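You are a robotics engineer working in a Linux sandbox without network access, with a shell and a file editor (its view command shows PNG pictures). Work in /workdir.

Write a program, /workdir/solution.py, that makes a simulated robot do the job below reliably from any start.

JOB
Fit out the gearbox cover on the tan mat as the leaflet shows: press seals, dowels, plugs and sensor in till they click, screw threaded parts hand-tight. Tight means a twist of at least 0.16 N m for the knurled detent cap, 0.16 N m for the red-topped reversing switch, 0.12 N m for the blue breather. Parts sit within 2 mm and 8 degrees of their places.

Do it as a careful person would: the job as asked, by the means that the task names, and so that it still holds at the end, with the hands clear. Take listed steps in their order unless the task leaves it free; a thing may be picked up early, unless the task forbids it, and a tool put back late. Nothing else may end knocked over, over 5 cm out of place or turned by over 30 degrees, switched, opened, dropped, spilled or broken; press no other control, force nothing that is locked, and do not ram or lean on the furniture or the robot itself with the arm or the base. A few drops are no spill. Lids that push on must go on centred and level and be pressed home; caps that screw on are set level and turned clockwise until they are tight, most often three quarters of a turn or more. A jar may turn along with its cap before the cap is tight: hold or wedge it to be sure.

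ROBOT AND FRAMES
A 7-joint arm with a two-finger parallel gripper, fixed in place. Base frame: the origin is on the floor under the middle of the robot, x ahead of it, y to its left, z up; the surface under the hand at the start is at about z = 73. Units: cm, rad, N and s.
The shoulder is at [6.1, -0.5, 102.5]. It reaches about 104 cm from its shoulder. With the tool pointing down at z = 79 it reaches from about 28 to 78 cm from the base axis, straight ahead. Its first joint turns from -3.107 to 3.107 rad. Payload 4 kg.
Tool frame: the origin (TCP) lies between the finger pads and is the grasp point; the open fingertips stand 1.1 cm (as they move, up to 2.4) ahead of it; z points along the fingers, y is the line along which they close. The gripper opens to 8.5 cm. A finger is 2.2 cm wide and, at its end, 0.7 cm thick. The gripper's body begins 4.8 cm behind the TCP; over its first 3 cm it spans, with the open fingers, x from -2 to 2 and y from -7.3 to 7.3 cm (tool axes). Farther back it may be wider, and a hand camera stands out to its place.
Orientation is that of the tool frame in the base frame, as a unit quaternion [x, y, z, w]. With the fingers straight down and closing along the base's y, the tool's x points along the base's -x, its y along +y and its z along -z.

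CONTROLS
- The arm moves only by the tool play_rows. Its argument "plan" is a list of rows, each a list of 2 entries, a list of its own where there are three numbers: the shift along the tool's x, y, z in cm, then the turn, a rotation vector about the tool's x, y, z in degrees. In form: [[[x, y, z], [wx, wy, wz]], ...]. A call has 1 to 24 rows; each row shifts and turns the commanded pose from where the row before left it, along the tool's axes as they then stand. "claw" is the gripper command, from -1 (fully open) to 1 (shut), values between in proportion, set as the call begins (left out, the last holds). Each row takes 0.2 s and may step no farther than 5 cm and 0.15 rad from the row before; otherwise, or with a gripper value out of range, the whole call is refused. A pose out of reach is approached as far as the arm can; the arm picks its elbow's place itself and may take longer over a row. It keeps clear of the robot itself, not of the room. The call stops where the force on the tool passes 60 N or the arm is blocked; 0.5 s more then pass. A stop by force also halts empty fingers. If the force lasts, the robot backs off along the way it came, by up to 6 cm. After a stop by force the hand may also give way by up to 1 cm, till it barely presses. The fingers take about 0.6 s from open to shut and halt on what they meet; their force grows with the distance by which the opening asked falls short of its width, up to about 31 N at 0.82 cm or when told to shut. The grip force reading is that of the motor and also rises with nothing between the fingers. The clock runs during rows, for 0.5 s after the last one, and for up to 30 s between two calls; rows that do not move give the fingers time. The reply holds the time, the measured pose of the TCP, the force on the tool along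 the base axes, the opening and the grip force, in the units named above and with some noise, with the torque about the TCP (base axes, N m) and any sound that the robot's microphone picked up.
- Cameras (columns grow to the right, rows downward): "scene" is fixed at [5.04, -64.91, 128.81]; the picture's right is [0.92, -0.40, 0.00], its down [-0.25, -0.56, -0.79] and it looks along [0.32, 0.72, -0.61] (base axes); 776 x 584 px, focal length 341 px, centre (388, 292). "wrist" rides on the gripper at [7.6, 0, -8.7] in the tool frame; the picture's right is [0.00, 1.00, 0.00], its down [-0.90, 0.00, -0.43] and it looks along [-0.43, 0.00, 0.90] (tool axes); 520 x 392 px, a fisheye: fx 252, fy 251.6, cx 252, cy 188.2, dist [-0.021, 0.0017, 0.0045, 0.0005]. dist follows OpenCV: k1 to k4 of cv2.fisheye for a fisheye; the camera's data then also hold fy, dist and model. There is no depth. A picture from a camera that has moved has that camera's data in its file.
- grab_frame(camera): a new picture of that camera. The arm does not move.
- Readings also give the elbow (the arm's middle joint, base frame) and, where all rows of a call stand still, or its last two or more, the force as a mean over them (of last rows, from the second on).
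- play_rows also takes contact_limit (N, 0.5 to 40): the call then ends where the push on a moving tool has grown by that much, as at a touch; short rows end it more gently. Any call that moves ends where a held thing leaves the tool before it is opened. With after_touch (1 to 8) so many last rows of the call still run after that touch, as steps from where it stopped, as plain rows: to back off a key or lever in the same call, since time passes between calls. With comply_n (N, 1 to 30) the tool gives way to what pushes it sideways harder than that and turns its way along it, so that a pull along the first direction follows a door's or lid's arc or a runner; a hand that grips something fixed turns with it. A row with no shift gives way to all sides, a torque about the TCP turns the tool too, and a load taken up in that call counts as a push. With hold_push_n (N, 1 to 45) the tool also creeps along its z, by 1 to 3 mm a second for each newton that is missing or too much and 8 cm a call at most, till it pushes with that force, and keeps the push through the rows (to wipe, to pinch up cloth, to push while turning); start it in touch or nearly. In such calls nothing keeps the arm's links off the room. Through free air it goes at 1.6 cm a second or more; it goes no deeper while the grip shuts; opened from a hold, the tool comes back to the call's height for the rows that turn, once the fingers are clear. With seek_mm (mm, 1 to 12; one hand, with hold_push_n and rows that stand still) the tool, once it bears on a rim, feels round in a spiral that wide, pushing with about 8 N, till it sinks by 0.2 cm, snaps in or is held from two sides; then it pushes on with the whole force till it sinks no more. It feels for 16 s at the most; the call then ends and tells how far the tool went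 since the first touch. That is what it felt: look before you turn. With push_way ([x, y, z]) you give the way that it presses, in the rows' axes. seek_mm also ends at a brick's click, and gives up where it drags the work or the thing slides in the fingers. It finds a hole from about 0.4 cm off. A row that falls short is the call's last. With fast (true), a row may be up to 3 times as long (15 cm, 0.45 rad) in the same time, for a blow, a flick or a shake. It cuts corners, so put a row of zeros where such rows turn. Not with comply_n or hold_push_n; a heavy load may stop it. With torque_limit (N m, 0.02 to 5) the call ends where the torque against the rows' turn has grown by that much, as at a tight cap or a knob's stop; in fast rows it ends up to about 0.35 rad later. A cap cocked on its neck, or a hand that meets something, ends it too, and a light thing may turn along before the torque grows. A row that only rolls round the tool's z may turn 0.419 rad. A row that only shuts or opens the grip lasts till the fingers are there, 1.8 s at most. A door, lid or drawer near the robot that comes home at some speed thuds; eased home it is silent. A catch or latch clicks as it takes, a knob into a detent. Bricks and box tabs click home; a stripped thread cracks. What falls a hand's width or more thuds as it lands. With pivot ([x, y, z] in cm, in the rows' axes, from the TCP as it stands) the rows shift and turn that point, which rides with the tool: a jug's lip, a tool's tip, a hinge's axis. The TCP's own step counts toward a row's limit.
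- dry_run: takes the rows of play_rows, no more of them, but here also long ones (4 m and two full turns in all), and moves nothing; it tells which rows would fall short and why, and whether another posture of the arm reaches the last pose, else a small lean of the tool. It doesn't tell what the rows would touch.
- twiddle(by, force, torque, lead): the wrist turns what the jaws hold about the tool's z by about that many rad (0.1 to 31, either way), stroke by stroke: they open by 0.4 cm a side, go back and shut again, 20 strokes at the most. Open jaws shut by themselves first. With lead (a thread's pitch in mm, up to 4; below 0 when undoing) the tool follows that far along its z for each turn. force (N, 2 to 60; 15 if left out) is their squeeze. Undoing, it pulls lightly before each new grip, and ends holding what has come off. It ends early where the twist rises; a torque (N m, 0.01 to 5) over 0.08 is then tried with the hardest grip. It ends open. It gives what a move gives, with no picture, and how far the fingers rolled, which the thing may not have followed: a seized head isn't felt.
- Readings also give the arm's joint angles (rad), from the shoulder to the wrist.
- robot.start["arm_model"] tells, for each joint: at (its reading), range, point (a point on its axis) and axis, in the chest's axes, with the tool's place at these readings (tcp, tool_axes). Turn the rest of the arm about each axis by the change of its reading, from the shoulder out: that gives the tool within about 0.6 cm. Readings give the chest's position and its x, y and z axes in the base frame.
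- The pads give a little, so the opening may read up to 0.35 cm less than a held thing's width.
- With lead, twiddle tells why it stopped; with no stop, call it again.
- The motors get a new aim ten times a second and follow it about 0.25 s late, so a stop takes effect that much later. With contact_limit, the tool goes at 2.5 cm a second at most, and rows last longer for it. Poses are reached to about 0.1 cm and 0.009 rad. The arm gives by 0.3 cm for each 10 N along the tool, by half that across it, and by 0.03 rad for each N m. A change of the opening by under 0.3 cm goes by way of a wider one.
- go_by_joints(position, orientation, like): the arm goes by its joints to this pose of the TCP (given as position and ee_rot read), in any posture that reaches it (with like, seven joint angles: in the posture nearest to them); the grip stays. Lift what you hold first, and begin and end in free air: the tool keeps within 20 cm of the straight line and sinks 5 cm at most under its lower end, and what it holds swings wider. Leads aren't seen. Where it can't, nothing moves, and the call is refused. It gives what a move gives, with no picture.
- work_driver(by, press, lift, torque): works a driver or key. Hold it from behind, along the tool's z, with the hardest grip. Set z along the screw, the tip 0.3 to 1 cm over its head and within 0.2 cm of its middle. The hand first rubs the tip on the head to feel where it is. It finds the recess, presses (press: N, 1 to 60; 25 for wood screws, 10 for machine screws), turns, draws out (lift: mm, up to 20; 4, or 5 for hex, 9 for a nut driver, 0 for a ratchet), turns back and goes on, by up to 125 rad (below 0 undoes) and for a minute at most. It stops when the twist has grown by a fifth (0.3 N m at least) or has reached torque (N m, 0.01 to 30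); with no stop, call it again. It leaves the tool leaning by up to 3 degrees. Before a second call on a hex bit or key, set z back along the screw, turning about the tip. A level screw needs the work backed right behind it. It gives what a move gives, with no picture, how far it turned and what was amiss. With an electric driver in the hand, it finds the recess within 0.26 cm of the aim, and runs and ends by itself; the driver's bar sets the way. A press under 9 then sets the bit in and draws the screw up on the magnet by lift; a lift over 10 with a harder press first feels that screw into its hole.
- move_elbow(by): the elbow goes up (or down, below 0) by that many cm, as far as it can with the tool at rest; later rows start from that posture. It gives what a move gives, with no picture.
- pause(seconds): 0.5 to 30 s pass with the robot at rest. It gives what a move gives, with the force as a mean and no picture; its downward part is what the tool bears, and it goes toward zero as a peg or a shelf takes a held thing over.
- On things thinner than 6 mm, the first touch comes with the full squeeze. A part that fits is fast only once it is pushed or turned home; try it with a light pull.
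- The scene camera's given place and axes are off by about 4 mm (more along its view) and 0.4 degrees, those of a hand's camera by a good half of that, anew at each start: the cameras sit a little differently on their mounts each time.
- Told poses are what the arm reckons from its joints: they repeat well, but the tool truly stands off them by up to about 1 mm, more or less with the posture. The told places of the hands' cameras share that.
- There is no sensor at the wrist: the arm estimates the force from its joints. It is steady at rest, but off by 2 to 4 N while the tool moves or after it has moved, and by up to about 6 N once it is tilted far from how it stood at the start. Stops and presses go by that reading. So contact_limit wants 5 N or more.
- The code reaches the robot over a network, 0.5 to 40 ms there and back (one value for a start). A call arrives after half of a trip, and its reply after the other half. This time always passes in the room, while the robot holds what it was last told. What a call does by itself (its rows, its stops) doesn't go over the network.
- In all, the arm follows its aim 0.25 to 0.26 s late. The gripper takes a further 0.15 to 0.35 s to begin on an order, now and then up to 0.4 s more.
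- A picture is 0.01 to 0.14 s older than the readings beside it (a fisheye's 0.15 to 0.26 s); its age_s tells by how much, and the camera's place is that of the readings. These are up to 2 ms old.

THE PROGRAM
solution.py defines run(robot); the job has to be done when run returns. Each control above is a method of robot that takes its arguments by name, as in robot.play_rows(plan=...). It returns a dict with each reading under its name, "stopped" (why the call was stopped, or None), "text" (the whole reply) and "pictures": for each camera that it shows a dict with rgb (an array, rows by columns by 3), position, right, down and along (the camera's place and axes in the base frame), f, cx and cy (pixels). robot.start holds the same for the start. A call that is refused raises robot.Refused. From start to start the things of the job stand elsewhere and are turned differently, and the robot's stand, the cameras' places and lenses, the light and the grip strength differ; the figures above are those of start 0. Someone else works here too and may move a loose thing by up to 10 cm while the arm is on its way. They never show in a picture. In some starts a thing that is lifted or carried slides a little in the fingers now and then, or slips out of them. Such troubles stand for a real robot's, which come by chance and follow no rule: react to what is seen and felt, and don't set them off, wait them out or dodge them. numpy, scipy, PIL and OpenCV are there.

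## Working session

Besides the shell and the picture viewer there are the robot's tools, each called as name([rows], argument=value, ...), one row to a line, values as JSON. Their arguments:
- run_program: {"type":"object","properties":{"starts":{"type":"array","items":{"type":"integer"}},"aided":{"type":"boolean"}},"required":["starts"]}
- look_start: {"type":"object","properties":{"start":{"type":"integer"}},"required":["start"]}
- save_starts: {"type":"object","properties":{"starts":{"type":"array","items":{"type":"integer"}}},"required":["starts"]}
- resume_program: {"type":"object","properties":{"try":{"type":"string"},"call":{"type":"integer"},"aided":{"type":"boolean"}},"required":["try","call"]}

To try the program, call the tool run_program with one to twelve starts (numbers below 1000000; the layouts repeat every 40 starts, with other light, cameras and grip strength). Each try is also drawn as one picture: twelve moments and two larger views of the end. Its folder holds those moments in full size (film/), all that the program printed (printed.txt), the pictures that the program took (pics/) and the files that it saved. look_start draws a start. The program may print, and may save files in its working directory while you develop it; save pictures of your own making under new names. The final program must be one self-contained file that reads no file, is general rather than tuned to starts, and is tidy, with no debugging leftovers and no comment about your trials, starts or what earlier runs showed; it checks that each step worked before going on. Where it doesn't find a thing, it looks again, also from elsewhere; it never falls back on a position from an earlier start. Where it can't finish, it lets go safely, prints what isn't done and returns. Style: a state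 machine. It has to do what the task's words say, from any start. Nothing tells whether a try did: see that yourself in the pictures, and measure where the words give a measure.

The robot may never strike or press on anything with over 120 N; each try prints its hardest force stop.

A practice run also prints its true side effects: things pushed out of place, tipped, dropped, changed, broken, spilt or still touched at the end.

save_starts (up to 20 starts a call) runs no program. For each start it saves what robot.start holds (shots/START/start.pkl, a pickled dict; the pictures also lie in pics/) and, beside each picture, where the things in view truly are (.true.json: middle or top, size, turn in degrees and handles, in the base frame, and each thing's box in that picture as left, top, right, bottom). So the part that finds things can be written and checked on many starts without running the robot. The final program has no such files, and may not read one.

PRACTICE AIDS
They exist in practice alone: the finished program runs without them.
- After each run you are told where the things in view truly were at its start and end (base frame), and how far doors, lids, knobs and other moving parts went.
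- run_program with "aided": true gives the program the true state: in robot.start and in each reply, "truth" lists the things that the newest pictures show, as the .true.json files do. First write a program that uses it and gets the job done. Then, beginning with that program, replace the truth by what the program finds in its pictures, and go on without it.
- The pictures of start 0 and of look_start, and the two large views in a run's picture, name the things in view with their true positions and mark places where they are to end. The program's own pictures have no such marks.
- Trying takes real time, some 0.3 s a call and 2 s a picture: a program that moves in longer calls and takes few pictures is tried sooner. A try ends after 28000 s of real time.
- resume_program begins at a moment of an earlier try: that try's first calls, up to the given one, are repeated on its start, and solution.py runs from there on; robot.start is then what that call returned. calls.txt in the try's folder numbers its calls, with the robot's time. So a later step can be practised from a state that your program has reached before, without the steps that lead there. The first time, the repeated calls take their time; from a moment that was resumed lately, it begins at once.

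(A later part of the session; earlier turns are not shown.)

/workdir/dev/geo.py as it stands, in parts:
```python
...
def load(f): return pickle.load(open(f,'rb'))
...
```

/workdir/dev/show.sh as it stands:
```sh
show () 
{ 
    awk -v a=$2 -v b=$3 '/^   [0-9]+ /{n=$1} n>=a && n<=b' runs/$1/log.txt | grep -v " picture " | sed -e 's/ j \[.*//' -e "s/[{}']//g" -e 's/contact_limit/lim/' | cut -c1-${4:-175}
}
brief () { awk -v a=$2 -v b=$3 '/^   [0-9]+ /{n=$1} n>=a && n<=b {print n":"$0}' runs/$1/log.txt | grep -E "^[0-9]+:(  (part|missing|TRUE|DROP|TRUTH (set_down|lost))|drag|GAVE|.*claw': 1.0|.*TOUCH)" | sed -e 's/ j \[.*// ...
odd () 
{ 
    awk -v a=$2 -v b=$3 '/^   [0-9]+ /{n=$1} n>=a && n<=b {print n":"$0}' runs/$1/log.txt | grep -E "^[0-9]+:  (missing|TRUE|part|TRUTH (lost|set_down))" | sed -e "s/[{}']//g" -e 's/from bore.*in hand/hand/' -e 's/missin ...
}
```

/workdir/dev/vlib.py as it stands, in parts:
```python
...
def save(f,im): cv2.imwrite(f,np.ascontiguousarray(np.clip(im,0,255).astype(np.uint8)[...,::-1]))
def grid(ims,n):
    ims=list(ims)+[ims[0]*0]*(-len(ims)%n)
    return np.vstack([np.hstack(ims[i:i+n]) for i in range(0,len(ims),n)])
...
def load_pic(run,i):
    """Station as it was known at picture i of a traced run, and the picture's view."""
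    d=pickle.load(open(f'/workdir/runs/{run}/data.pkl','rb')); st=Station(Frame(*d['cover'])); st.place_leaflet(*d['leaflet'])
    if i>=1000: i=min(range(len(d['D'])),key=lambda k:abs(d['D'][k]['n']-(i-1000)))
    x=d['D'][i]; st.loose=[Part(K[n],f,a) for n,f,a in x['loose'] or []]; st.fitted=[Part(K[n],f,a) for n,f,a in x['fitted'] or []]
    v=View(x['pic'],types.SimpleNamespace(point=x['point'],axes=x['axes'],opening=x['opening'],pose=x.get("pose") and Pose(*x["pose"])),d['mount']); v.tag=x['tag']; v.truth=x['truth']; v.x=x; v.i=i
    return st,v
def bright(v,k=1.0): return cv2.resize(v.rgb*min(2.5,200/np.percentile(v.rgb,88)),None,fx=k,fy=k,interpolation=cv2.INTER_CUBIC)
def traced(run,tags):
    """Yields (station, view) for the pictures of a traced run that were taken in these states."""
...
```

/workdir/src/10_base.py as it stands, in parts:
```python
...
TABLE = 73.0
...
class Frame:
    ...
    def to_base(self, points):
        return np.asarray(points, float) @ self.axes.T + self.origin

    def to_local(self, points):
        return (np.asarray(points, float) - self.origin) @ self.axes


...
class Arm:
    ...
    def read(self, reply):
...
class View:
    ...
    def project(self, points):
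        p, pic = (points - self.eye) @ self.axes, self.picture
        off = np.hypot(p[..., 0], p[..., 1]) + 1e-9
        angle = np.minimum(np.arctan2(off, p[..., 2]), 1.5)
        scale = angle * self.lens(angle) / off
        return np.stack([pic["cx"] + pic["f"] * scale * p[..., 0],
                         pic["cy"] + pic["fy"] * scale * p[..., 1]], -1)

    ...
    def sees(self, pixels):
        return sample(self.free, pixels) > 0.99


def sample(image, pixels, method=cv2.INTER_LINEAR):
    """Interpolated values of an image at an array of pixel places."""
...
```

```bash
cd /workdir && export OMP_NUM_THREADS=1 && python dev/sum.py 'runs/021_*'; . dev/show.sh; show 021_start206 0 110 | head -70; cat dev/vlib.py
```

```text
== 021_start200 find_cover survey
  green detent spring/detent @160: approach search OK press done
== 021_start201 find_cover survey
  large ball bearing/large @24: approach pick carry lost search OK press done
  hollow dowel/dowel 1 @277: approach OK seek press done
== 021_start202 find_cover survey
  small oil seal/small @83: OK press retake take_out lost search re inspect OK press done
== 021_start203 find_cover survey
  large oil seal/large @65: OK press retake take_out set_down inspect OK press done
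== 021_start205 find_cover survey
== 021_start206 find_cover survey
  large ball bearing/large @24: approach pick search approach inspect search approach inspect search approach inspect search approach inspect search approach inspect search approach inspect search approach inspect search approach inspect search approach inspect search approach inspect search <GAVE UP it was not found>
  None @415: <GAVE UP the part below it is not in>
== 021_start207 find_cover survey
== 021_start208 find_cover survey
== 021_start209 find_cover survey
  blue breather/vent @210: OK start_thread set_in start_thread screw press done
== 021_start210 find_cover survey
  small ball bearing/small @59: approach pick search OK seek press done
== 021_start228 find_cover survey
  blue breather/vent @202: approach inspect re inspect OK start_thread screw press done
== 021_start237 find_cover survey
find_cover  sw 169 tilt 0
   1 t2 3 claw: -1.0 p[53.69, 8.41, 109.99] f[1, 1, -1] w8.53 g0.0 
   2 t10 go_by_joints  p[43.34, 14.15, 109.96] f[0, 0, 0] w8.53 g0.0 
   3 t12 6  p[56.33, 19.25, 106.04] f[-1, 1, 0] w8.53 g0.1 
survey  sw 0 tilt 14
   5 t17 15 claw: -1.0 p[67.64, 22.46, 85.96] f[1, 0, 1] w8.53 g0.1 
   7 t19 6 claw: -1.0 p[56.88, 31.81, 85.92] f[-1, 2, 0] w8.53 g0.0 
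   9 t22 14 claw: -1.0 p[58.84, 19.47, 92.02] f[-1, 1, 0] w8.53 g0.1 
   11 t26 15 claw: -1.0 p[61.77, 21.96, 85.89] f[-1, 1, 2] w8.53 g0.1 
   13 t27 6 claw: -1.0 p[70.74, 11.63, 85.9] f[0, 1, 0] w8.53 g0.1 
   15 t30 12 claw: -1.0 p[51.86, 51.26, 91.03] f[-1, 1, 1] w8.53 g0.2 
   17 t33 8 claw: -1.0 p[36.04, 30.1, 90.91] f[1, 2, 0] w8.53 g0.0 
   19 t35 8 claw: -1.0 p[49.35, 10.83, 90.9] f[1, 1, 0] w8.53 g0.0 
   21 t37 8 claw: -1.0 p[71.13, -2.52, 90.85] f[0, 2, 1] w8.53 g0.1 
   23 t39 7 claw: -1.0 p[86.68, 10.97, 89.43] f[0, 1, -1] w8.53 g0.1 
  missing [] odd []
next_step  sw -0 tilt 24
choose large ball bearing/large sw -0 tilt 24
approach large ball bearing/large sw -0 tilt 24
   25 t72 16 claw: -0.46 p[33.21, 35.58, 81.8] f[1, 1, -1] w6.23 g0.0 
pick large ball bearing/large sw 0 tilt 0
  part [33.21 35.69 73.  ] axis [0. 0. 1.] q 1.64 grip cost 0.00 w 4.7 open 6.2 tilt 0
   27 t74 1 claw: -0.46 p[33.17, 35.67, 79.87] f[-1, 2, 0] w6.19 g0.1 
   28 t74 1  p[33.23, 35.72, 78.07] f[0, 1, 2] w6.23 g0.1 
   29 t76 5 lim: 10 p[33.26, 35.66, 75.9] f[0, 2, 0] w6.19 g0.1 
   30 t76 1  p[33.18, 35.73, 75.9] f[0, 2, -1] w6.23 g0.0 
   31 t79 3 claw: 1.0 p[33.17, 35.74, 75.91] f[0, 2, -1] w0.0 g24.5 
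   32 t80 3 claw: -0.46 p[33.17, 35.74, 75.91] f[0, 2, -1] w6.19 g0.0 
   33 t81 2  p[33.1, 35.64, 77.93] f[0, 0, 1] w6.19 g0.0 
   34 t82 2  p[33.15, 35.7, 79.9] f[0, 2, -2] w6.19 g0.0 
search large ball bearing/large sw 0 tilt 0
   35 t85 11 claw: -1.0 p[28.95, 37.55, 84.96] f[-1, 2, 0] w8.5 g0.1 
   37 t89 19 claw: -1.0 p[33.79, 29.06, 84.84] f[0, 2, 1] w8.5 g0.2 
   39 t95 24 claw: -1.0 p[64.94, 22.96, 85.84] f[-1, 1, 2] w8.5 g0.1 
   40 t96 4 claw: -1.0 p[67.55, 22.4, 86.0] f[-1, 0, -1] w8.5 g0.0 
   42 t98 6 claw: -1.0 p[56.89, 31.84, 85.91] f[0, 1, 0] w8.5 g0.0 
   44 t102 14 claw: -1.0 p[58.89, 19.43, 92.03] f[0, 2, -1] w8.5 g0.1 
   46 t106 15 claw: -1.0 p[61.76, 21.92, 85.84] f[-1, 1, -1] w8.5 g0.1 
   48 t108 6 claw: -1.0 p[70.7, 11.59, 85.8] f[0, 2, 0] w8.5 g0.0 
   50 t119 12 claw: -1.0 p[51.61, 51.27, 90.8] f[1, 1, 0] w8.5 g0.1 
   52 t121 8 claw: -1.0 p[35.87, 30.19, 90.85] f[0, 3, 0] w8.5 g0.1 
   54 t123 8 claw: -1.0 p[49.28, 10.71, 90.95] f[0, 2, 0] w8.5 g0.1 
   56 t125 8 claw: -1.0 p[71.07, -2.37, 90.77] f[0, 2, 0] w8.5 g0.1 
   58 t127 7 claw: -1.0 p[86.55, 10.98, 89.42] f[-1, 1, 2] w8.5 g0.1 
  missing [] odd []
choose large ball bearing/large sw -0 tilt 24
inspect large ball bearing/large sw -0 tilt 24
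   60 t145 6 claw: -1.0 p[80.59, 22.02, 84.29] f[-1, 0, 1] w8.5 g0.0 
   62 t146 6 claw: -1.0 p[80.14, 17.72, 84.93] f[-1, 0, -1] w8.5 g0.0 
  missing [large ball bearing] odd []
search large ball bearing/large sw 29 tilt 12
   64 t152 12 claw: -1.0 p[76.61, 21.73, 84.86] f[1, 0, 0] w8.5 g0.1 
   66 t156 16 claw: -1.0 p[76.83, 11.01, 84.84] f[-1, 2, 2] w8.5 g0.0 
   68 t161 22 claw: -1.0 p[67.63, 22.47, 85.91] f[0, 0, -1] w8.5 g0.1 
   70 t163 6 claw: -1.0 p[56.83, 31.8, 85.97] f[-1, 1, 0] w8.5 g0.0 
   72 t167 14 claw: -1.0 p[58.91, 19.39, 92.05] f[-1, 1, 0] w8.5 g0.2 
   74 t171 15 claw: -1.0 p[61.78, 22.0, 85.82] f[0, 1, 2] w8.5 g0.1 
   76 t173 6 claw: -1.0 p[70.71, 11.6, 85.93] f[0, 2, 1] w8.5 g0.0 
   78 t185 12 claw: -1.0 p[51.57, 51.17, 90.78] f[1, 0, 0] w8.5 g0.0 
   80 t187 8 claw: -1.0 p[35.91, 30.12, 91.07] f[-1, 2, 0] w8.5 g0.2 
   82 t190 8 claw: -1.0 p[49.29, 10.84, 90.75] f[-1, 1, 1] w8.5 g0.1 
   84 t192 8 claw: -1.0 p[71.08, -2.38, 90.95] f[-1, 1, 1] w8.5 g0.0 
   86 t194 7 claw: -1.0 p[86.59, 10.97, 89.23] f[-2, 0, 0] w8.5 g0.0 
  missing [] odd []
choose large ball bearing/large sw -0 tilt 24
inspect large ball bearing/large sw -0 tilt 24
   88 t214 6 claw: -1.0 p[80.52, 21.97, 84.38] f[1, 2, 0] w8.5 g0.0 
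   90 t216 6 claw: -1.0 p[80.06, 17.67, 84.89] f[2, 1, 1] w8.5 g0.1 
  missing [large ball bearing] odd []
search large ball bearing/large sw 29 tilt 12
import pickle,glob,types,sys,time
exec(''.join(open(f).read() for f in sorted(glob.glob('/workdir/src/[1234]*.py'))))
K={t.kind.name:t.kind for t in STEPS}; KINDS=list(K.values())
def load_run(path):
    d=pickle.load(open(path+'/data.pkl','rb')); st=Station(Frame(*d['cover'])); V=[]
    for x in d['D']:
        v=View(x['pic'],types.SimpleNamespace(point=x['point'],axes=x['axes'],opening=x['opening'],pose=x.get("pose") and Pose(*x["pose"])),d['mount']); v.tag=x['tag']; v.truth=x['truth']; V.append(v)
    return st,V
def true_part(t):
    k=K[t['name']]; c=np.array(t['centre']); yaw=np.radians(t['yaw'])
    if t['tilt']>12: return None
    foot=at_height(c,t['foot_top_z'][0])
    if k is SENSOR:
        foot=foot+0.8*flat(yaw+np.pi/2); yaw-=np.pi/2
    return Part(k,foot,turn_z(yaw))
def true_parts(v): return [p for p in (true_part(t) for t in v.truth if t['name'] in K) if p is not None]
def save(f,im): cv2.imwrite(f,np.ascontiguousarray(np.clip(im,0,255).astype(np.uint8)[...,::-1]))
def grid(ims,n):
    ims=list(ims)+[ims[0]*0]*(-len(ims)%n)
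    return np.vstack([np.hstack(ims[i:i+n]) for i in range(0,len(ims),n)])
RUNS=sorted(glob.glob('/workdir/runs/00[89]_start*'))
def load_scenes(path):
    d=pickle.load(open(path+'/data.pkl','rb')); st,V=load_run(path)
    if 'leaflet' not in d:
        c,m,e=fit_cover(V[:9],st.cover,d['mount']); d['cover']=(*c.origin[:2],c.angle); d['mount']=m; st=Station(c)
        d['leaflet']=find_leaflet([Scene(v,st) for v in V[:9]],c); pickle.dump(d,open(path+'/data.pkl','wb')); st,V=load_run(path)
    st.place_leaflet(*d['leaflet'])
    return st,[Scene(v,st) for v in V]
def outline(im,view,part,col=(255,0,255),corner=0,scale=1):
    c=np.zeros(im.shape[:2],np.uint8); paint(c,view,part,corner,scale)
    e=(c!=cv2.erode(c,np.ones((2,2),np.uint8))); im[e]=col
def crop(view,part,n=44,scale=3,parts=None):
    c=(view.project(part.middle)-n).round().astype(int)
    im=cv2.resize(window(view.rgb,c,(2*n,2*n)),None,fx=scale,fy=scale,interpolation=cv2.INTER_CUBIC)
    im=im*min(3,190/max(1,np.percentile(im[...,0],70)))
    for p in ([part] if parts is None else parts): outline(im,view,p,(255,0,255),c,scale)
    return im
import json
C=pickle.load(open('/workdir/dev/covers.pkl','rb'))
C[19]=(65.2,22.7,np.pi/4)
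def layout(s):
    T=[]
    for cam in ('scene','wrist'):
        t=json.load(open(f'/workdir/shots/{s}/pics/000_{cam}.true.json')); t=t if isinstance(t,list) else t['things']
        T+=[x for x in t if 'centre' in x and not any(x['name']==y['name'] and x['centre']==y['centre'] for y in T)]
    if s not in C: return None
    x,y,a=C[s]; d,l=turn_z(-a)[:2,:2]@[x,y]; d=52.2+5*round((d-52.2)/5); l=5*round(l/5); x,y=turn_z(a)[:2,:2]@[d,l]
    st=Station(Frame(x,y,a)); lf=[t for t in T if 'leaflet' in t['name']]
    if lf:
        t=lf[0]; b=np.radians(t['yaw']+90); f=st.cover.to_local(np.array(t['centre'])-flat(b)*9.65); st.place_leaflet(f[0],f[1],wrap(b-a))
    else: st.place_leaflet(11.5,0,0)
    for t in T:
        if t['name'] not in K: continue
        p=true_part(t)
        if p is None:
            k=K[t['name']]; ax=np.diag([1.,-1,-1]) if t['tilt']>170 else Rotation.from_euler('ZYZ',[{4:-0.6,19:2.46,28:2.36}[s],np.pi/2-k.rests[-1],0]).as_matrix()
            p=resting(k,at_height(t['centre'],TABLE),ax)
        st.loose.append(p)
    return st
def load_pic(run,i):
    """Station as it was known at picture i of a traced run, and the picture's view."""
    d=pickle.load(open(f'/workdir/runs/{run}/data.pkl','rb')); st=Station(Frame(*d['cover'])); st.place_leaflet(*d['leaflet'])
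    if i>=1000: i=min(range(len(d['D'])),key=lambda k:abs(d['D'][k]['n']-(i-1000)))
    x=d['D'][i]; st.loose=[Part(K[n],f,a) for n,f,a in x['loose'] or []]; st.fitted=[Part(K[n],f,a) for n,f,a in x['fitted'] or []]
    v=View(x['pic'],types.SimpleNamespace(point=x['point'],axes=x['axes'],opening=x['opening'],pose=x.get("pose") and Pose(*x["pose"])),d['mount']); v.tag=x['tag']; v.truth=x['truth']; v.x=x; v.i=i
    return st,v
def bright(v,k=1.0): return cv2.resize(v.rgb*min(2.5,200/np.percentile(v.rgb,88)),None,fx=k,fy=k,interpolation=cv2.INTER_CUBIC)
def traced(run,tags):
    """Yields (station, view) for the pictures of a traced run that were taken in these states."""
    d=pickle.load(open(run+'/data.pkl','rb'))
    for i,x in enumerate(d['D']):
        if x['tag'] not in tags: continue
        st=Station(Frame(*d['cover'])); st.place_leaflet(*d['leaflet'])
        st.loose=[Part(K[n],f,a) for n,f,a in x['loose'] or []]; st.fitted=[Part(K[n],f,a) for n,f,a in x['fitted'] or []]
        v=View(x['pic'],types.SimpleNamespace(point=x['point'],axes=x['axes'],opening=x['opening'],pose=x.get("pose") and Pose(*x["pose"])),d['mount']); v.tag=x['tag']; v.truth=x['truth']; v.x=x; v.i=i
        yield st,v
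def grounds(st,S):
    v=S.view; H,W=v.grey.shape
    local=st.cover.to_local(v.on_level(np.stack(np.meshgrid(np.arange(W),np.arange(H)),-1),TABLE))
    return local,{"mat":inside(local,*MAT,0.3),"bench":~inside(local,*MAT,-0.3)&inside(local,*BENCH,0.4),"beyond":~inside(local,*BENCH,-0.4)&inside(local,*BENCH,-2.5)}
def unpack(o):
    x=o['x']; st=Station(Frame(*o['cover'])); st.place_leaflet(*o['leaflet']); c=np.array(o['t']['centre'])
    st.loose=[p for p in (Part(K[n],f,a) for n,f,a in x['loose'] or []) if np.linalg.norm(p.middle-c)>1.5]; st.fitted=[Part(K[n],f,a) for n,f,a in x['fitted'] or []]
    v=View(x['pic'],types.SimpleNamespace(point=x['point'],axes=x['axes'],opening=x['opening'],pose=None),o['mount'])
    s=Scene(v,st); s.explain(st.loose); return st,s,c
def search_at(run,n):
    """The station, kind, true place and scenes (2 round + 5 compared) of the first search after call n."""
    d=pickle.load(open(f'/workdir/runs/{run}/data.pkl','rb')); D=d['D']
    i=next(i for i,x in enumerate(D) if x['n']>n and x['tag']=='search')
    mk=lambda x: View(x['pic'],types.SimpleNamespace(point=x['point'],axes=x['axes'],opening=x['opening'],pose=Pose(*x['pose'])),d['mount'])
    x=D[i]; st=Station(Frame(*d['cover'])); st.place_leaflet(*d['leaflet'])
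    st.loose=[Part(K[m],f,a) for m,f,a in x['loose']]; st.fitted=[Part(K[m],f,a) for m,f,a in x['fitted']]
    bare=[mk(y) for y in D if y['tag']=='survey'][:5]; k=K[x['step'][0]]
    sc=[Scene(mk(y),st) for y in D[i:i+2]]+[Scene(mk(y),st,b) for y,b in zip(D[i+2:i+7],bare)]
    T=[t for y in D[i:i+7] for t in y['truth'] if t['name']==k.name and all(np.linalg.norm(p.middle-t['centre'])>1.2 for p in st.loose+st.fitted if p.kind is k)]
    return st,k,(T[0] if T else None),sc
```

```bash
cd /workdir && cat src/30_vision.py src/35_search.py
```

```text
# ---------------------------------------------------------------- seeing parts

# Each surface's colour against the mat's, as three clouds. A cloud is its share, then the
# mean and the spread of lightness, redness and blueness.
COLOURS = {
    "mat": ((0.62, 0.10, 0.00, 0.00, 0.05, 0.02, 0.02),
            (0.35, 0.10, 0.00, 0.00, 0.05, 0.02, 0.02),
            (0.03, -0.13, 0.00, 0.00, 0.10, 0.02, 0.02)),
    "bench": ((0.66, 0.30, -0.02, 0.22, 0.06, 0.02, 0.02),
              (0.19, 0.15, -0.01, 0.08, 0.05, 0.02, 0.03),
              (0.15, 0.22, -0.01, 0.14, 0.06, 0.02, 0.03)),
    "beyond": ((0.44, -0.14, -0.01, 0.25, 0.14, 0.02, 0.03),
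               (0.29, -0.07, -0.29, 0.06, 0.06, 0.02, 0.02),
               (0.27, -0.68, -0.01, 0.12, 0.36, 0.02, 0.07)),
    "fixture": ((0.49, 0.44, -0.03, 0.22, 0.22, 0.02, 0.03),
                (0.39, -0.16, -0.01, 0.07, 0.25, 0.02, 0.12),
                (0.12, -0.14, -0.08, -0.39, 0.19, 0.03, 0.10)),
    "steel": ((0.59, -0.03, -0.01, 0.12, 0.20, 0.02, 0.07),
              (0.23, 0.50, -0.03, 0.19, 0.23, 0.03, 0.04),
              (0.18, -0.36, 0.13, 0.13, 0.20, 0.11, 0.04)),
    "mirror": ((0.74, -0.12, 0.00, 0.00, 0.13, 0.02, 0.04),
               (0.18, 0.03, -0.01, 0.11, 0.14, 0.02, 0.05),
               (0.08, 0.37, -0.03, 0.18, 0.17, 0.04, 0.04)),
    "stem": ((0.45, 0.00, 0.00, 0.04, 0.11, 0.02, 0.06),
             (0.30, 0.23, -0.02, 0.19, 0.24, 0.02, 0.04),
             (0.25, -0.30, 0.00, 0.11, 0.15, 0.02, 0.07)),
    "cage": ((0.63, -0.19, -0.02, 0.13, 0.34, 0.02, 0.08),
             (0.26, -0.14, -0.04, -0.10, 0.32, 0.02, 0.08),
             (0.11, 0.49, -0.08, 0.01, 0.14, 0.04, 0.13)),
    "black": ((0.63, -0.50, -0.01, 0.01, 0.33, 0.02, 0.05),
              (0.25, -0.41, -0.01, 0.16, 0.21, 0.02, 0.03),
              (0.12, -1.12, -0.02, 0.08, 0.18, 0.03, 0.04)),
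    "grey": ((0.50, 0.50, -0.02, 0.23, 0.13, 0.02, 0.02),
             (0.29, 0.04, -0.01, 0.18, 0.25, 0.02, 0.03),
             (0.21, -0.23, 0.00, 0.11, 0.34, 0.02, 0.05)),
    "brown": ((0.64, -0.21, 0.28, 0.06, 0.16, 0.03, 0.02),
              (0.19, -0.19, 0.09, 0.03, 0.18, 0.07, 0.04),
              (0.17, -0.79, 0.22, -0.01, 0.17, 0.06, 0.03)),
    "green": ((0.37, -0.33, -0.20, -0.07, 0.34, 0.10, 0.06),
              (0.37, -0.56, -0.49, -0.22, 0.26, 0.07, 0.04),
              (0.26, -0.54, -0.66, -0.32, 0.21, 0.06, 0.04)),
    "knurl": ((0.68, -0.37, 0.02, -0.28, 0.10, 0.02, 0.07),
              (0.27, -0.14, 0.01, -0.07, 0.11, 0.02, 0.06),
              (0.05, 0.00, -0.05, -0.18, 0.12, 0.03, 0.06)),
    "brass": ((0.70, -0.12, -0.05, -0.22, 0.21, 0.03, 0.06),
              (0.17, 0.42, -0.15, -0.13, 0.13, 0.04, 0.08),
              (0.12, 0.52, -0.07, 0.19, 0.09, 0.03, 0.07)),
    "blue": ((0.45, -0.08, 0.07, 0.78, 0.10, 0.02, 0.07),
             (0.42, -0.14, 0.07, 0.48, 0.29, 0.02, 0.12),
             (0.13, -0.07, 0.02, 0.14, 0.19, 0.02, 0.09)),
    "red": ((0.41, -0.02, 0.25, 0.11, 0.30, 0.15, 0.05),
            (0.39, -0.11, 0.67, 0.09, 0.11, 0.08, 0.03),
            (0.20, -0.47, 0.56, 0.05, 0.14, 0.12, 0.03)),
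    "yellow": ((0.45, 0.14, -0.11, -0.34, 0.10, 0.04, 0.10),
               (0.30, -0.19, -0.03, -0.17, 0.22, 0.03, 0.11),
               (0.26, -0.26, -0.09, -0.46, 0.17, 0.03, 0.09)),
    "cup": ((0.57, 0.01, -0.11, -0.45, 0.15, 0.02, 0.06),
            (0.22, 0.15, -0.09, -0.26, 0.10, 0.05, 0.06),
            (0.21, -0.50, -0.10, -0.58, 0.17, 0.03, 0.09)),
}
LYING_LOOKS = {"knurl": "brass"}
TELLING = ("brown", "green", "blue", "red")
EDGE_WEIGHT = 20.0
ANY_COLOUR = 2.5
DOUBT = 1.0
CHANGE = 1.0
GLARE = np.float32([0.6, np.inf, np.inf])
SAME_COLOUR = np.float32([0.1, 0.03, 0.04])


def window(image, corner, size):
    """A piece of an image, zero beyond its border."""
    return cv2.warpAffine(image, np.float32([[1, 0, -corner[0]], [0, 1, -corner[1]]]), tuple(size),
                          flags=cv2.INTER_NEAREST)


def paint(canvas, view, part, corner=0, scale=1):
    """Draws a part, far prisms first, each face with a value of its own; gives the values' looks."""
    def fill(points, look):
        looks.append(look)
        pixels = ((view.project(points) - corner + 0.5) * scale - 0.5) * 16
        cv2.fillConvexPoly(canvas, cv2.convexHull(pixels.round().astype(np.int32)), len(looks) - 1, shift=4)

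    looks = ["hole"]
    level = (view.eye - part.foot) @ part.axes[:, 2]
    for prism in sorted(part.kind.stack, key=lambda p: -abs((p.low + p.high) / 2 - level)):
        wall = LYING_LOOKS.get(prism.wall, prism.wall) if abs(part.axes[2, 2]) < 0.7 else prism.wall
        fill(np.vstack([part.place(prism.outline, z) for z in (prism.low, prism.high)]), wall)
        if not prism.low < level < prism.high:
            z, marks = (prism.high, prism.above) if level > prism.low else (prism.low, prism.below)
            if prism.face != prism.wall:
                fill(part.place(prism.outline, z), prism.face)
            for radius, look in marks:
                fill(part.place(radius * CIRCLE, z), look)
    return looks


def silhouette(view, parts):
    """The pixels that the parts cover, and those next to them."""
    canvas = np.zeros(view.grey.shape, np.uint8)
    for part in parts:
        paint(canvas, view, part)
    return cv2.dilate(canvas, np.ones((5, 5), np.uint8)) > 0


def edges(layers, soften):
    """The layers' edges as vectors at twice their angle, so that the sign of a step doesn't count."""
    slopes = [cv2.Sobel(layer, -1, 1, 0, scale=0.125) + 1j * cv2.Sobel(layer, -1, 0, 1, scale=0.125)
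              for layer in layers]
    doubled = sum(slope * slope for slope in slopes)
    doubled = doubled / (np.sqrt(abs(doubled)) + 1e-6) / (np.sqrt(abs(doubled)) * soften + 1)
    return np.dstack([doubled.real, doubled.imag]).astype(np.float32)


class Scene:
    """A view in colours relative to the mat's, with the odds of each look at each pixel.

    The cover and the rack are left out, unless there is an earlier view from the same place to
    compare with; fitted parts are left out, but for those that it shows too.
    """

    def __init__(self, view, station, earlier=None, shown=()):
        self.view, self.known = view, {}
        rows, columns = view.grey.shape
        pixels = np.stack(np.meshgrid(np.arange(columns), np.arange(rows)), -1)
        table = view.on_level(pixels, TABLE)
        local = station.cover.to_local(table)
        covered = silhouette(view, station.bosses + list(shown))
        for solid in station.fixtures:
            covered |= solid.hides(view.eye, table, 0.2)
        free = (view.free > 0) & ~silhouette(view, [part for part in station.fitted if part not in shown])
        self.uncovered = free & ~covered
        self.usable = free & ~station.leaflet.hides(view.eye, table, 0.3)
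        self.open = self.uncovered & self.usable
        self.colours = self.relative(self.uncovered & inside(local, *MAT, 0.5))
        grounds = {"mat": inside(local, *MAT, -0.3) & ~covered,
                   "bench": ~inside(local, *MAT, 0.3) & inside(local, *BENCH, -0.4) & ~covered,
                   "beyond": ~inside(local, *BENCH, 0.4) & ~covered, "fixture": covered}
        self.ground = np.max([np.where(where, self.likelihood(name), 0) for name, where in grounds.items()], 0)
        light, red, blue = np.moveaxis(self.colours, 2, 0)
        self.edges = edges([light, 2 * red, 2 * blue], 5.0)
        self.changed = np.zeros((rows, columns), bool)
        if earlier:
            pixels = earlier.project(view.on_level(pixels, CASTING[2] + 0.4))
            bare = covered & self.usable & earlier.sees(pixels)
            self.compare(sample(Scene(earlier, station).colours, pixels), bare)
        self.ground = np.maximum(self.ground, ANY_COLOUR)
        self.edges *= self.open[..., None]
        self.explain([])

    def compare(self, before, bare):
        """Takes the colours that these pixels had before as their ground."""
        near = np.ones((3, 3), np.uint8)
        off = np.maximum(cv2.erode(before, near) - self.colours, self.colours - cv2.dilate(before, near))
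        off = np.square(np.maximum(off, 0) / SAME_COLOUR).sum(-1)
        self.ground = np.where(bare, -np.log(SAME_COLOUR.prod() * (1 + off / 7) ** 5), self.ground)
        self.edges[bare & (cv2.dilate(off, near) < 3)] = 0
        self.open = self.open | bare
        self.changed = bare & (cv2.morphologyEx(off, cv2.MORPH_CLOSE, np.ones((5, 5), np.uint8)) > 8)

    def relative(self, on_mat):
        """Lightness, redness and blueness against the mat nearby."""
        rgb = cv2.GaussianBlur(self.view.rgb, (0, 0), 0.6) + 1
        hue = np.log(rgb[..., [0, 2]] / rgb[..., [1]])
        tan = on_mat & (hue[..., 0] > 0.06) & (hue[..., 1] < -0.15)
        tan = tan if tan.any() else on_mat | True
        weight = np.float32(on_mat & (np.linalg.norm(hue - np.median(hue[tan], 0), axis=2) < 0.11))
        mat = ((cv2.GaussianBlur(rgb * weight[..., None], (0, 0), 14) + 1e-3 * np.median(rgb[tan], 0))
               / (cv2.GaussianBlur(weight, (0, 0), 14) + 1e-3)[..., None])
        red, green, blue = np.moveaxis(rgb / mat, 2, 0)
        light = (red + green + blue) / 3
        return np.stack([np.log(light + 0.1), (red - green + (blue - green) / 3) / (light + 0.2),
                         (blue - green) / (light + 0.2)], -1)

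    def likelihood(self, name):
        total, colours = 0, np.minimum(self.colours, GLARE)
        for cloud in np.float32(COLOURS[name]):
            off = np.square((colours - cloud[1:4]) / cloud[4:]).sum(-1)
            total = total + cloud[0] / cloud[4:].prod() * (1 + off / 7) ** -5
        return np.log(total + 1e-2)

    def odds(self, look):
        """Log odds of a look against the ground; before a fixture only a telling colour counts."""
        if look not in self.known:
            odds = np.clip(self.likelihood(look) - self.ground, -3, 3) - DOUBT
            odds = np.where(self.changed, np.maximum(odds, CHANGE), odds)
            self.known[look] = np.float32(np.where(self.open, odds, np.maximum(odds, 0) * (look in TELLING)))
        return self.known[look]

    def explain(self, parts):
        """Keeps the pixels of these parts out of further matches."""
        self.unexplained = np.float32(self.usable & ~silhouette(self.view, parts))

    def oddities(self, kinds):
        """The unexplained pixels that look like one of these kinds."""
        looks = set().union(*(kind.looks for kind in kinds)) - {"hole"}
        return np.float32(np.max([self.odds(look) for look in looks], 0) > 1) * self.unexplained

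    def shows(self, point, steepness=0.6):
        ray, (column, row) = point - self.view.eye, self.view.project(point)
        return -ray[2] > steepness * np.linalg.norm(ray) and -20 < column < 540 and -20 < row < 330

    def shows_well(self, part):
        clear = sample(self.unexplained * self.open, self.view.project(part.corners)).mean()
        return self.shows(part.middle, 0.7) and clear > 0.7 and np.linalg.norm(part.middle - self.view.eye) < 36

    def match(self, part, shifts, by_colour=True):
        """For the part at each of the shifts: how well it fits, and the pixels that it would show."""
        view = self.view
        pixels = view.project(part.corners)
        corner = np.floor(pixels.min(0)).astype(int) - 2
        size = np.ceil(pixels.max(0)).astype(int) + 3 - corner
        canvas = np.zeros(3 * size[::-1], np.uint8)
        looks = paint(canvas, view, part, corner, 3)
        layers = {value: cv2.resize(np.float32(canvas == value), tuple(size), interpolation=cv2.INTER_AREA)
                  for value in np.flatnonzero(np.bincount(canvas.ravel()))}
        moves = view.project(part.middle + shifts) - view.project(part.middle)
        low = np.floor(moves.min(0)).astype(int) - 2
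        span = np.ceil(moves.max(0)).astype(int) + 2 - low

        unexplained = window(self.unexplained, corner + low, size + span)

        def correlate(image, layer):
            piece = (window(image, corner + low, size + span).T * unexplained.T).T
            return cv2.matchTemplate(piece, layer, cv2.TM_CCORR)

        fit = EDGE_WEIGHT * correlate(self.edges, edges(layers.values(), 0.0))
        fit += sum(correlate(self.odds(looks[value]), layer) for value, layer in layers.items()
                   if by_colour and looks[value] != "hole")
        shown = correlate(self.open.view(np.uint8), 1 - layers[0])
        return sample(np.dstack([fit, shown]), moves - low, cv2.INTER_CUBIC).T


def find_leaflet(scenes, cover):
    """The front middle and turn of the leaflet's white stand, in the cover's frame."""
    front, side = np.arange(-20.0, 21, 2), np.arange(0.5, 16, 1.0)
    half = np.full(len(side), LEAFLET_HALF)
    edge = np.vstack([np.c_[0 * front, front], np.c_[side, half], np.c_[side, -half]])
    inward = np.repeat([[0.5, 0], [0, -0.5], [0, 0.5]], [len(front), len(side), len(side)], 0)
    places = box_points((8, 17), (-12, 12), (TABLE, TABLE), 0.25)[::2]
    best = (0.0, None)
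    for angle in np.radians(np.arange(-7, 7.5, 1.0)):
        total = 0
        for scene in scenes:
            whiteness = np.where(scene.uncovered, np.clip(scene.colours[..., 2] / 0.15, 0, 1), np.nan)
            sides = [np.c_[edge + way * inward, 0 * edge[:, 0]] @ turn_z(angle).T for way in (1, -1)]
            inner, outer = (sample(whiteness, scene.view.project(cover.to_base(places[:, None] + s))) for s in sides)
            total = total + np.nansum(inner - outer, 1)
        best = max(best, (total.max(), (*places[total.argmax(), :2], angle)), key=lambda option: option[0])
    return best[1] if best[0] > 15 else None


def resting(kind, point, axes):
    """A part with these axes that rests on the level of the point, its middle above it."""
    part = Part(kind, np.zeros(3), axes)
    return part.moved(point - at_height(part.middle, part.floor))


def pointing(azimuth, slope, roll):
    return Rotation.from_euler("ZYZ", [azimuth, np.pi / 2 - slope, roll]).as_matrix()


def stances(kind, upright):
    """The axes with which a part can rest on the mat: standing, or else lying and on its head."""
    if upright:
        return [turn_z(a) for a in np.radians(np.arange(0, {SENSOR: 360, SWITCH: 60}.get(kind, 1), 30))]
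    rolls = (-np.pi / 2, np.pi / 2, np.pi) if kind is SENSOR else (np.pi / 6,)
    turns = np.radians(np.arange(0, 180 if kind.reversible else 360, 22.5))
    lying = [pointing(turn, slope, roll) for turn in turns for slope in kind.rests for roll in rolls]
    topsy = not kind.reversible and kind not in (PLUNGER, SENSOR)
    return lying + [axes @ np.diag([1, -1, -1]) for axes in stances(kind, True) if topsy]


def attitudes(kind):
    """Axes in all directions, for a part that has fallen onto something."""
    rolls = np.arange(6) * np.pi / 3 if kind is SENSOR else [0.0]
    slopes = np.radians(np.arange(0 if kind.reversible else -90, 91, 22.5))
    return [pointing(turn, slope, roll) for slope in slopes for roll in rolls
            for turn in np.linspace(0, 2 * np.pi, int(14 * np.cos(slope)) + 1, endpoint=False)]


def best_shift(scenes, part, shifts):
    fit, shown = sum(scene.match(part, shifts) for scene in scenes)
    best = fit.argmax()
    return part.moved(shifts[best], float(fit[best]), float(shown[best]))


def refine(scenes, part, reach=0.6):
    """Fits a part's place closely, and its turn about the vertical where that shows."""
    part = best_shift(scenes, part, level_grid(reach, 0.1))
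    if part.kind.flats or abs(part.axes[2, 2]) < 0.95:
        for step in np.radians([16, 8, 4, 2]):
            turned = [part.turned(angle, part.middle) for angle in (-step, 0, step)]
            part = max((best_shift(scenes, p, level_grid(0.4, 0.05)) for p in turned), key=lambda p: p.score)
    return best_shift(scenes, part, level_grid(0.16, 0.02))


def best_stance(scenes, kind, place, upright, reach):
    """The best match of a kind round a place, or None where no picture shows it."""
    near = [scene for scene in scenes if scene.shows(place)]
    shifts = level_grid(reach, 0.16)
    tries = [best_shift(near, resting(kind, place, axes), shifts) for axes in stances(kind, upright) if near]
    return max(tries, key=lambda part: part.score, default=None)


def edge_fit(scenes, part):
    return sum(scene.match(part, np.zeros((1, 3)), by_colour=False)[0, 0] for scene in scenes)


def right_way(scenes, part):
    """The part or the same turned over, where its ends differ in edges that only close pictures show."""
    slope = abs(part.axes[2, 2])
    if not part.kind.turnover or (len(part.kind.stack) > 1 and slope < 0.8):
        return part
    ends = sorted((part, refine(scenes, part.flipped(), 0.3)), key=lambda end: -end.axes[2, 2])
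    close = [scene for scene in scenes if np.linalg.norm(scene.view.eye - part.middle) < 25]
    up, down = (edge_fit(close, end) for end in ends)
    end = ends[int(down > up * part.kind.turnover ** slope)]
    return end.moved(0.0, max(end.score, part.score), end.shown)


def identify(scenes, part):
    """Tells whether a part stands, lies or is on its head, and fits it closely."""
    def merit(fit):
        return (fit.score + 3 * edge_fit(near, fit)) * (1.05 if fit.standing else 1)

    kind, place = part.kind, at_height(part.middle, part.floor)
    near = [scene for scene in scenes if scene.shows(place)]
    if not near:
        return part
    tries = [best_shift(near, resting(kind, place, axes), level_grid(1.6, 0.16))
             for axes in stances(kind, True) + stances(kind, False)]
    by_slope = {round(fit.axes[2, 2], 2): fit for fit in sorted(tries, key=lambda fit: fit.score)}
    return right_way(near, max((refine(near, fit) for fit in by_slope.values()), key=merit))


def convincing(part):
    if part is None:
        return False
    return part.score > (max(100, 0.6 * part.shown) if part.on_mat else max(500, 0.8 * part.shown))


def still_there(part):
    return part.score > -0.5 * part.shown


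def seems_to_lie(scene, part):
    """Whether a part that is taken to stand fits a close picture clearly better in another stance."""
    other = part.standing and best_stance([scene], part.kind, at_height(part.middle, TABLE), False, 1.6)
    return bool(other) and other.score - part.score > 0.15 * max(part.shown, other.shown)


def tumbled(scenes, kind, middle):
    """The best match of a kind near a point, at any height and in any attitude."""
    def cube(reach):
        return box_points(*[(-reach, reach)] * 3, reach / 5)

    def around(middle, axes):
        return Part(kind, middle - axes[:, 2] * kind.length / 2, axes)

    near = [scene for scene in scenes if scene.shows(middle)]
    if len(near) < 2:
        return None
    fits = sorted((best_shift(near, around(middle, axes), cube(1.5)) for axes in attitudes(kind)),
                  key=lambda fit: fit.score)[-3:]
    for step in np.radians([12, 12, 6, 3]):
        spins = Rotation.from_rotvec(step * np.vstack([np.zeros(3), np.eye(3), -np.eye(3)])).as_matrix()
        fits = [max((best_shift(near, around(fit.middle, spin @ fit.axes), cube(0.4)) for spin in spins),
                    key=lambda fit: fit.score) for fit in fits]
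    fit = max(fits, key=lambda fit: fit.score)
    if fit.floor < TABLE + 0.4:
        fit = refine(near, resting(kind, at_height(fit.middle, TABLE), fit.axes))
    return right_way(near, fit)


def odd_points(scenes, station, kind):
    """The points on and round the cover at which most pictures show something like a kind."""
    points = station.cover.to_base(box_points((-13, 14), (-26, 20), (TABLE + 0.7, 80), 0.5))
    oddness = sum(sample(cv2.GaussianBlur(scene.oddities([kind]), (0, 0), 6), scene.view.project(points))
                  for scene in scenes)
    for _ in range(3):
        point = points[oddness.argmax()]
        if oddness.max() > 0.5:
            yield point
        oddness[np.linalg.norm((points - point)[:, :2], axis=1) < 3] = 0


def find_fallen(scenes, station, kind, expected=()):
    """Finds one part of a kind: on the mat, or where it has fallen onto or against something."""
    found = find_parts(scenes, station, [kind])
    for scene in scenes:
        scene.explain(station.loose)
    found = found or [identify(scenes, part) for part in expected]
    points = [part.middle for part in found] + list(odd_points(scenes, station, kind))
    options = found + [tumbled(scenes, kind, point) for point in points]
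    options = [part for part in options if convincing(part) and station.can_hold(part)]
    return max(options, key=lambda part: part.score * (1.15 if part in found else 1), default=None)


def odd_places(scenes, station, kinds):
    """Places on the bench where something unexplained shows."""
    x, y = np.meshgrid(np.arange(*BENCH[0], 0.25), np.arange(*BENCH[1], 0.25))
    points = station.cover.to_base(np.stack([x, y, 0 * x + TABLE + 1], -1))
    oddness = np.zeros(x.shape, np.float32)
    for scene in scenes:
        rays = points - scene.view.eye
        steep = -rays[..., 2] > 0.6 * np.linalg.norm(rays, axis=-1)
        seen = sample(scene.oddities(kinds), scene.view.project(points)) * steep
        oddness = np.maximum(oddness, cv2.GaussianBlur(np.float32(seen), (0, 0), 2))
    places = []
    while oddness.max() > 0.45 and len(places) < 60:
        row, column = np.unravel_index(oddness.argmax(), oddness.shape)
        places.append(at_height(points[row, column], TABLE))
        cv2.circle(oddness, (int(column), int(row)), 11, 0, -1)
    return places


def find_parts(scenes, station, wanted):
    """Finds the wanted kinds, the clearest first, in what the known parts leave unexplained."""
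    wanted, found = list(wanted), []

    def propose(kind, place, upright):
        part = best_stance(scenes, kind, place, upright, 2.9)
        if convincing(part) and station.can_hold(part):
            pool.append((part, place, upright, len(found)))

    for upright in (True, False):
        for scene in scenes:
            scene.explain(station.loose + found)
        pool = []
        for place in odd_places(scenes, station, wanted) if wanted else []:
            for kind in dict.fromkeys(wanted):
                propose(kind, place, upright)
        while pool and wanted:
            pool.sort(key=lambda entry: entry[0].score - 0.5 * entry[0].shown)
            part, place, upright, age = pool.pop()
            if part.kind not in wanted:
                continue
            if all(np.linalg.norm(other.middle - part.middle) > 7 for other in found[age:]):
                found.append(identify(scenes, part))
                wanted.remove(part.kind)
                for scene in scenes:
                    scene.explain(station.loose + found)
            propose(part.kind, place, upright)
    return found
```

View /workdir/runs/021_start206/film.png

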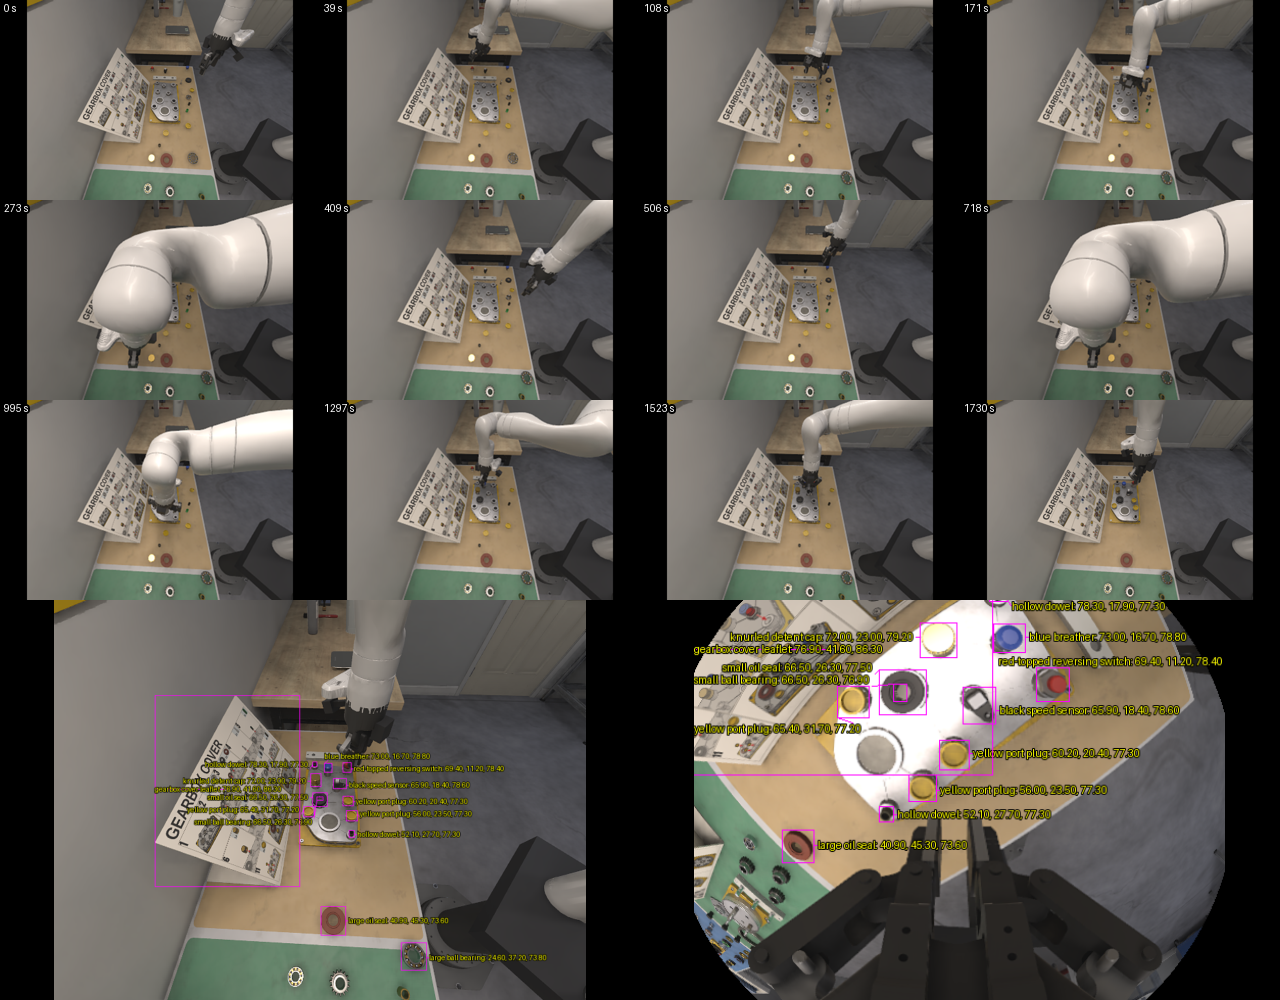

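```bash
cd /workdir && export OMP_NUM_THREADS=1 && cat > /tmp/a.py <<'E'
exec(open('/workdir/dev/vlib.py').read())
run='021_start206'
d=pickle.load(open(f'/workdir/runs/{run}/data.pkl','rb'))
print(d['cover'],d['leaflet'])
for i,x in enumerate(d['D'][:30]): print(i,x['n'],x['tag'],[ (n[:9],f.round(1).tolist()) for n,f,a in x['loose'] or [] if n.startswith('large ball')])
st,v=load_pic(run,12)
print(st.cover.to_local([24.6,37.2,73]))
ims=[bright(load_pic(run,i)[1]) for i in (6,7,12,13,19,20)]
save('/tmp/o.png',grid(ims,3))
E
python /tmp/a.py
```

```text
(np.float64(65.28611973448915), np.float64(22.842792810389625), np.float64(0.7856784248100951)) (np.float64(12.135135135135135), np.float64(5.319587628865982), np.float64(-0.017453292519943295), 21.0)
0 4 find_cover []
1 6 survey []
2 8 survey []
3 10 survey []
4 12 survey []
5 14 survey []
6 16 survey []
7 18 survey []
8 20 survey []
9 22 survey []
10 24 survey []
11 26 approach [('large bal', [33.2, 35.7, 73.0])]
12 36 search []
13 38 search []
14 41 search []
15 43 search []
16 45 search []
17 47 search []
18 49 search []
19 51 search []
20 53 search []
21 55 search []
22 57 search []
23 59 search []
24 61 inspect [('large bal', [85.6, 22.9, 73.0])]
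25 63 inspect [('large bal', [85.6, 22.9, 73.0])]
26 65 search []
27 67 search []
28 69 search []
29 71 search []
[-18.60644367  38.92672592  73.        ]
```

View /tmp/o.png

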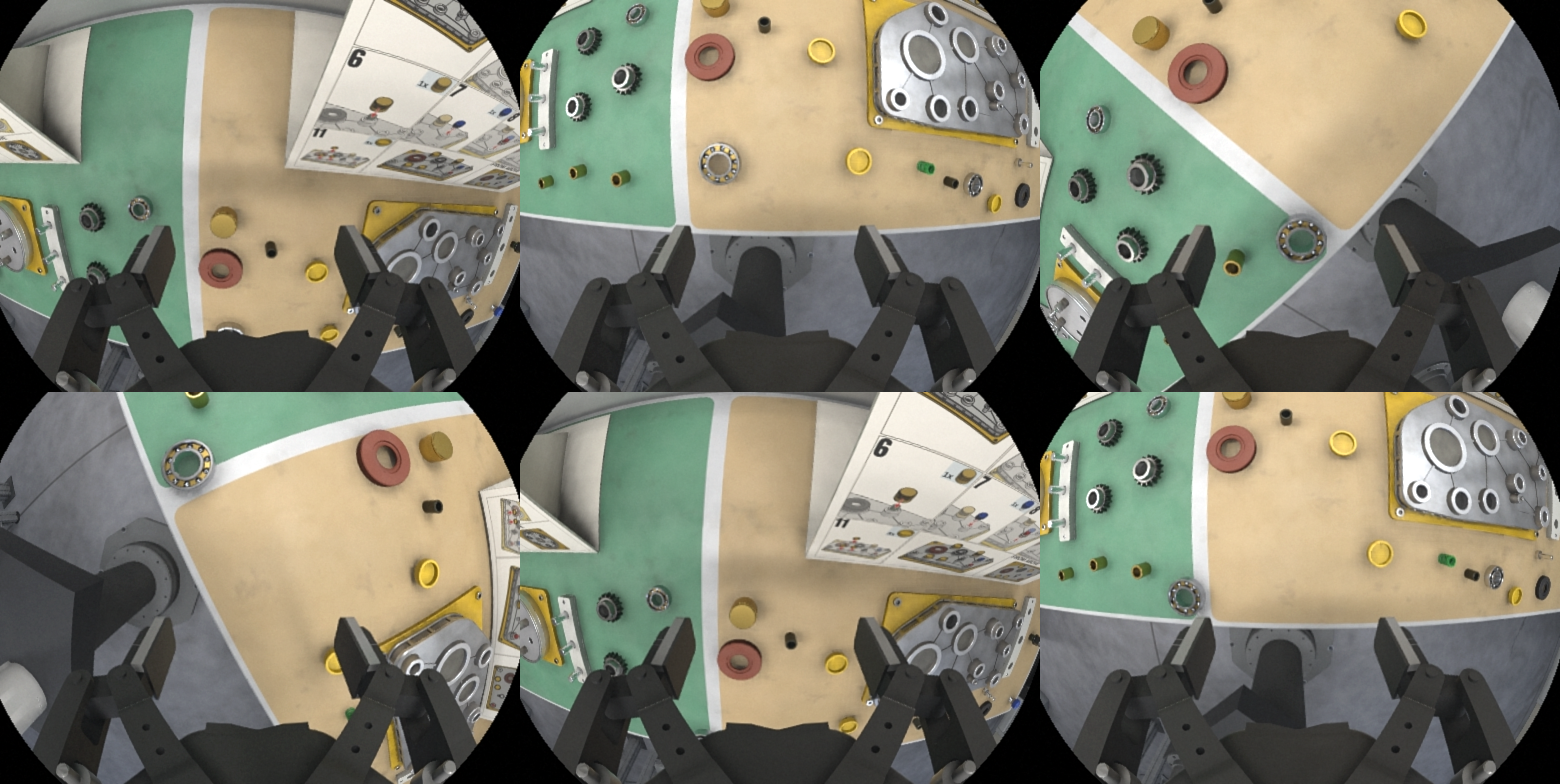

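```bash
cd /workdir && export OMP_NUM_THREADS=1 && cat > /tmp/a.py <<'E'
exec(open('/workdir/dev/vlib.py').read())
ims=[]
for run in sorted(glob.glob('runs/021_*')):
    T=list(traced(run,['survey']))
    st=T[0][0]
    x,y=np.meshgrid(np.arange(34,-25,-0.2),np.arange(62,26,-0.2),indexing='ij')
    P=st.cover.to_base(np.stack([x,y,0*x+TABLE+0.7],-1))
    out=np.zeros(x.shape+(3,),np.float32); best=np.zeros(x.shape)
    for _,v in T[5:7]:
        px=v.project(P); r=P-v.eye; w=-r[...,2]/np.linalg.norm(r,axis=-1)*v.sees(px)
        im=sample(bright(v),px); m=w>best; out[m]=im[m]; best=np.maximum(best,w)
    for Y in (38.1,43,47,52): out[:,int((62-Y)/0.2)]=(255,0,255)
    ims.append(out)
save('/tmp/o.png',cv2.resize(grid(ims,6),None,fx=1.4,fy=1.4))
E
python /tmp/a.py
```

```text
(no output)
```

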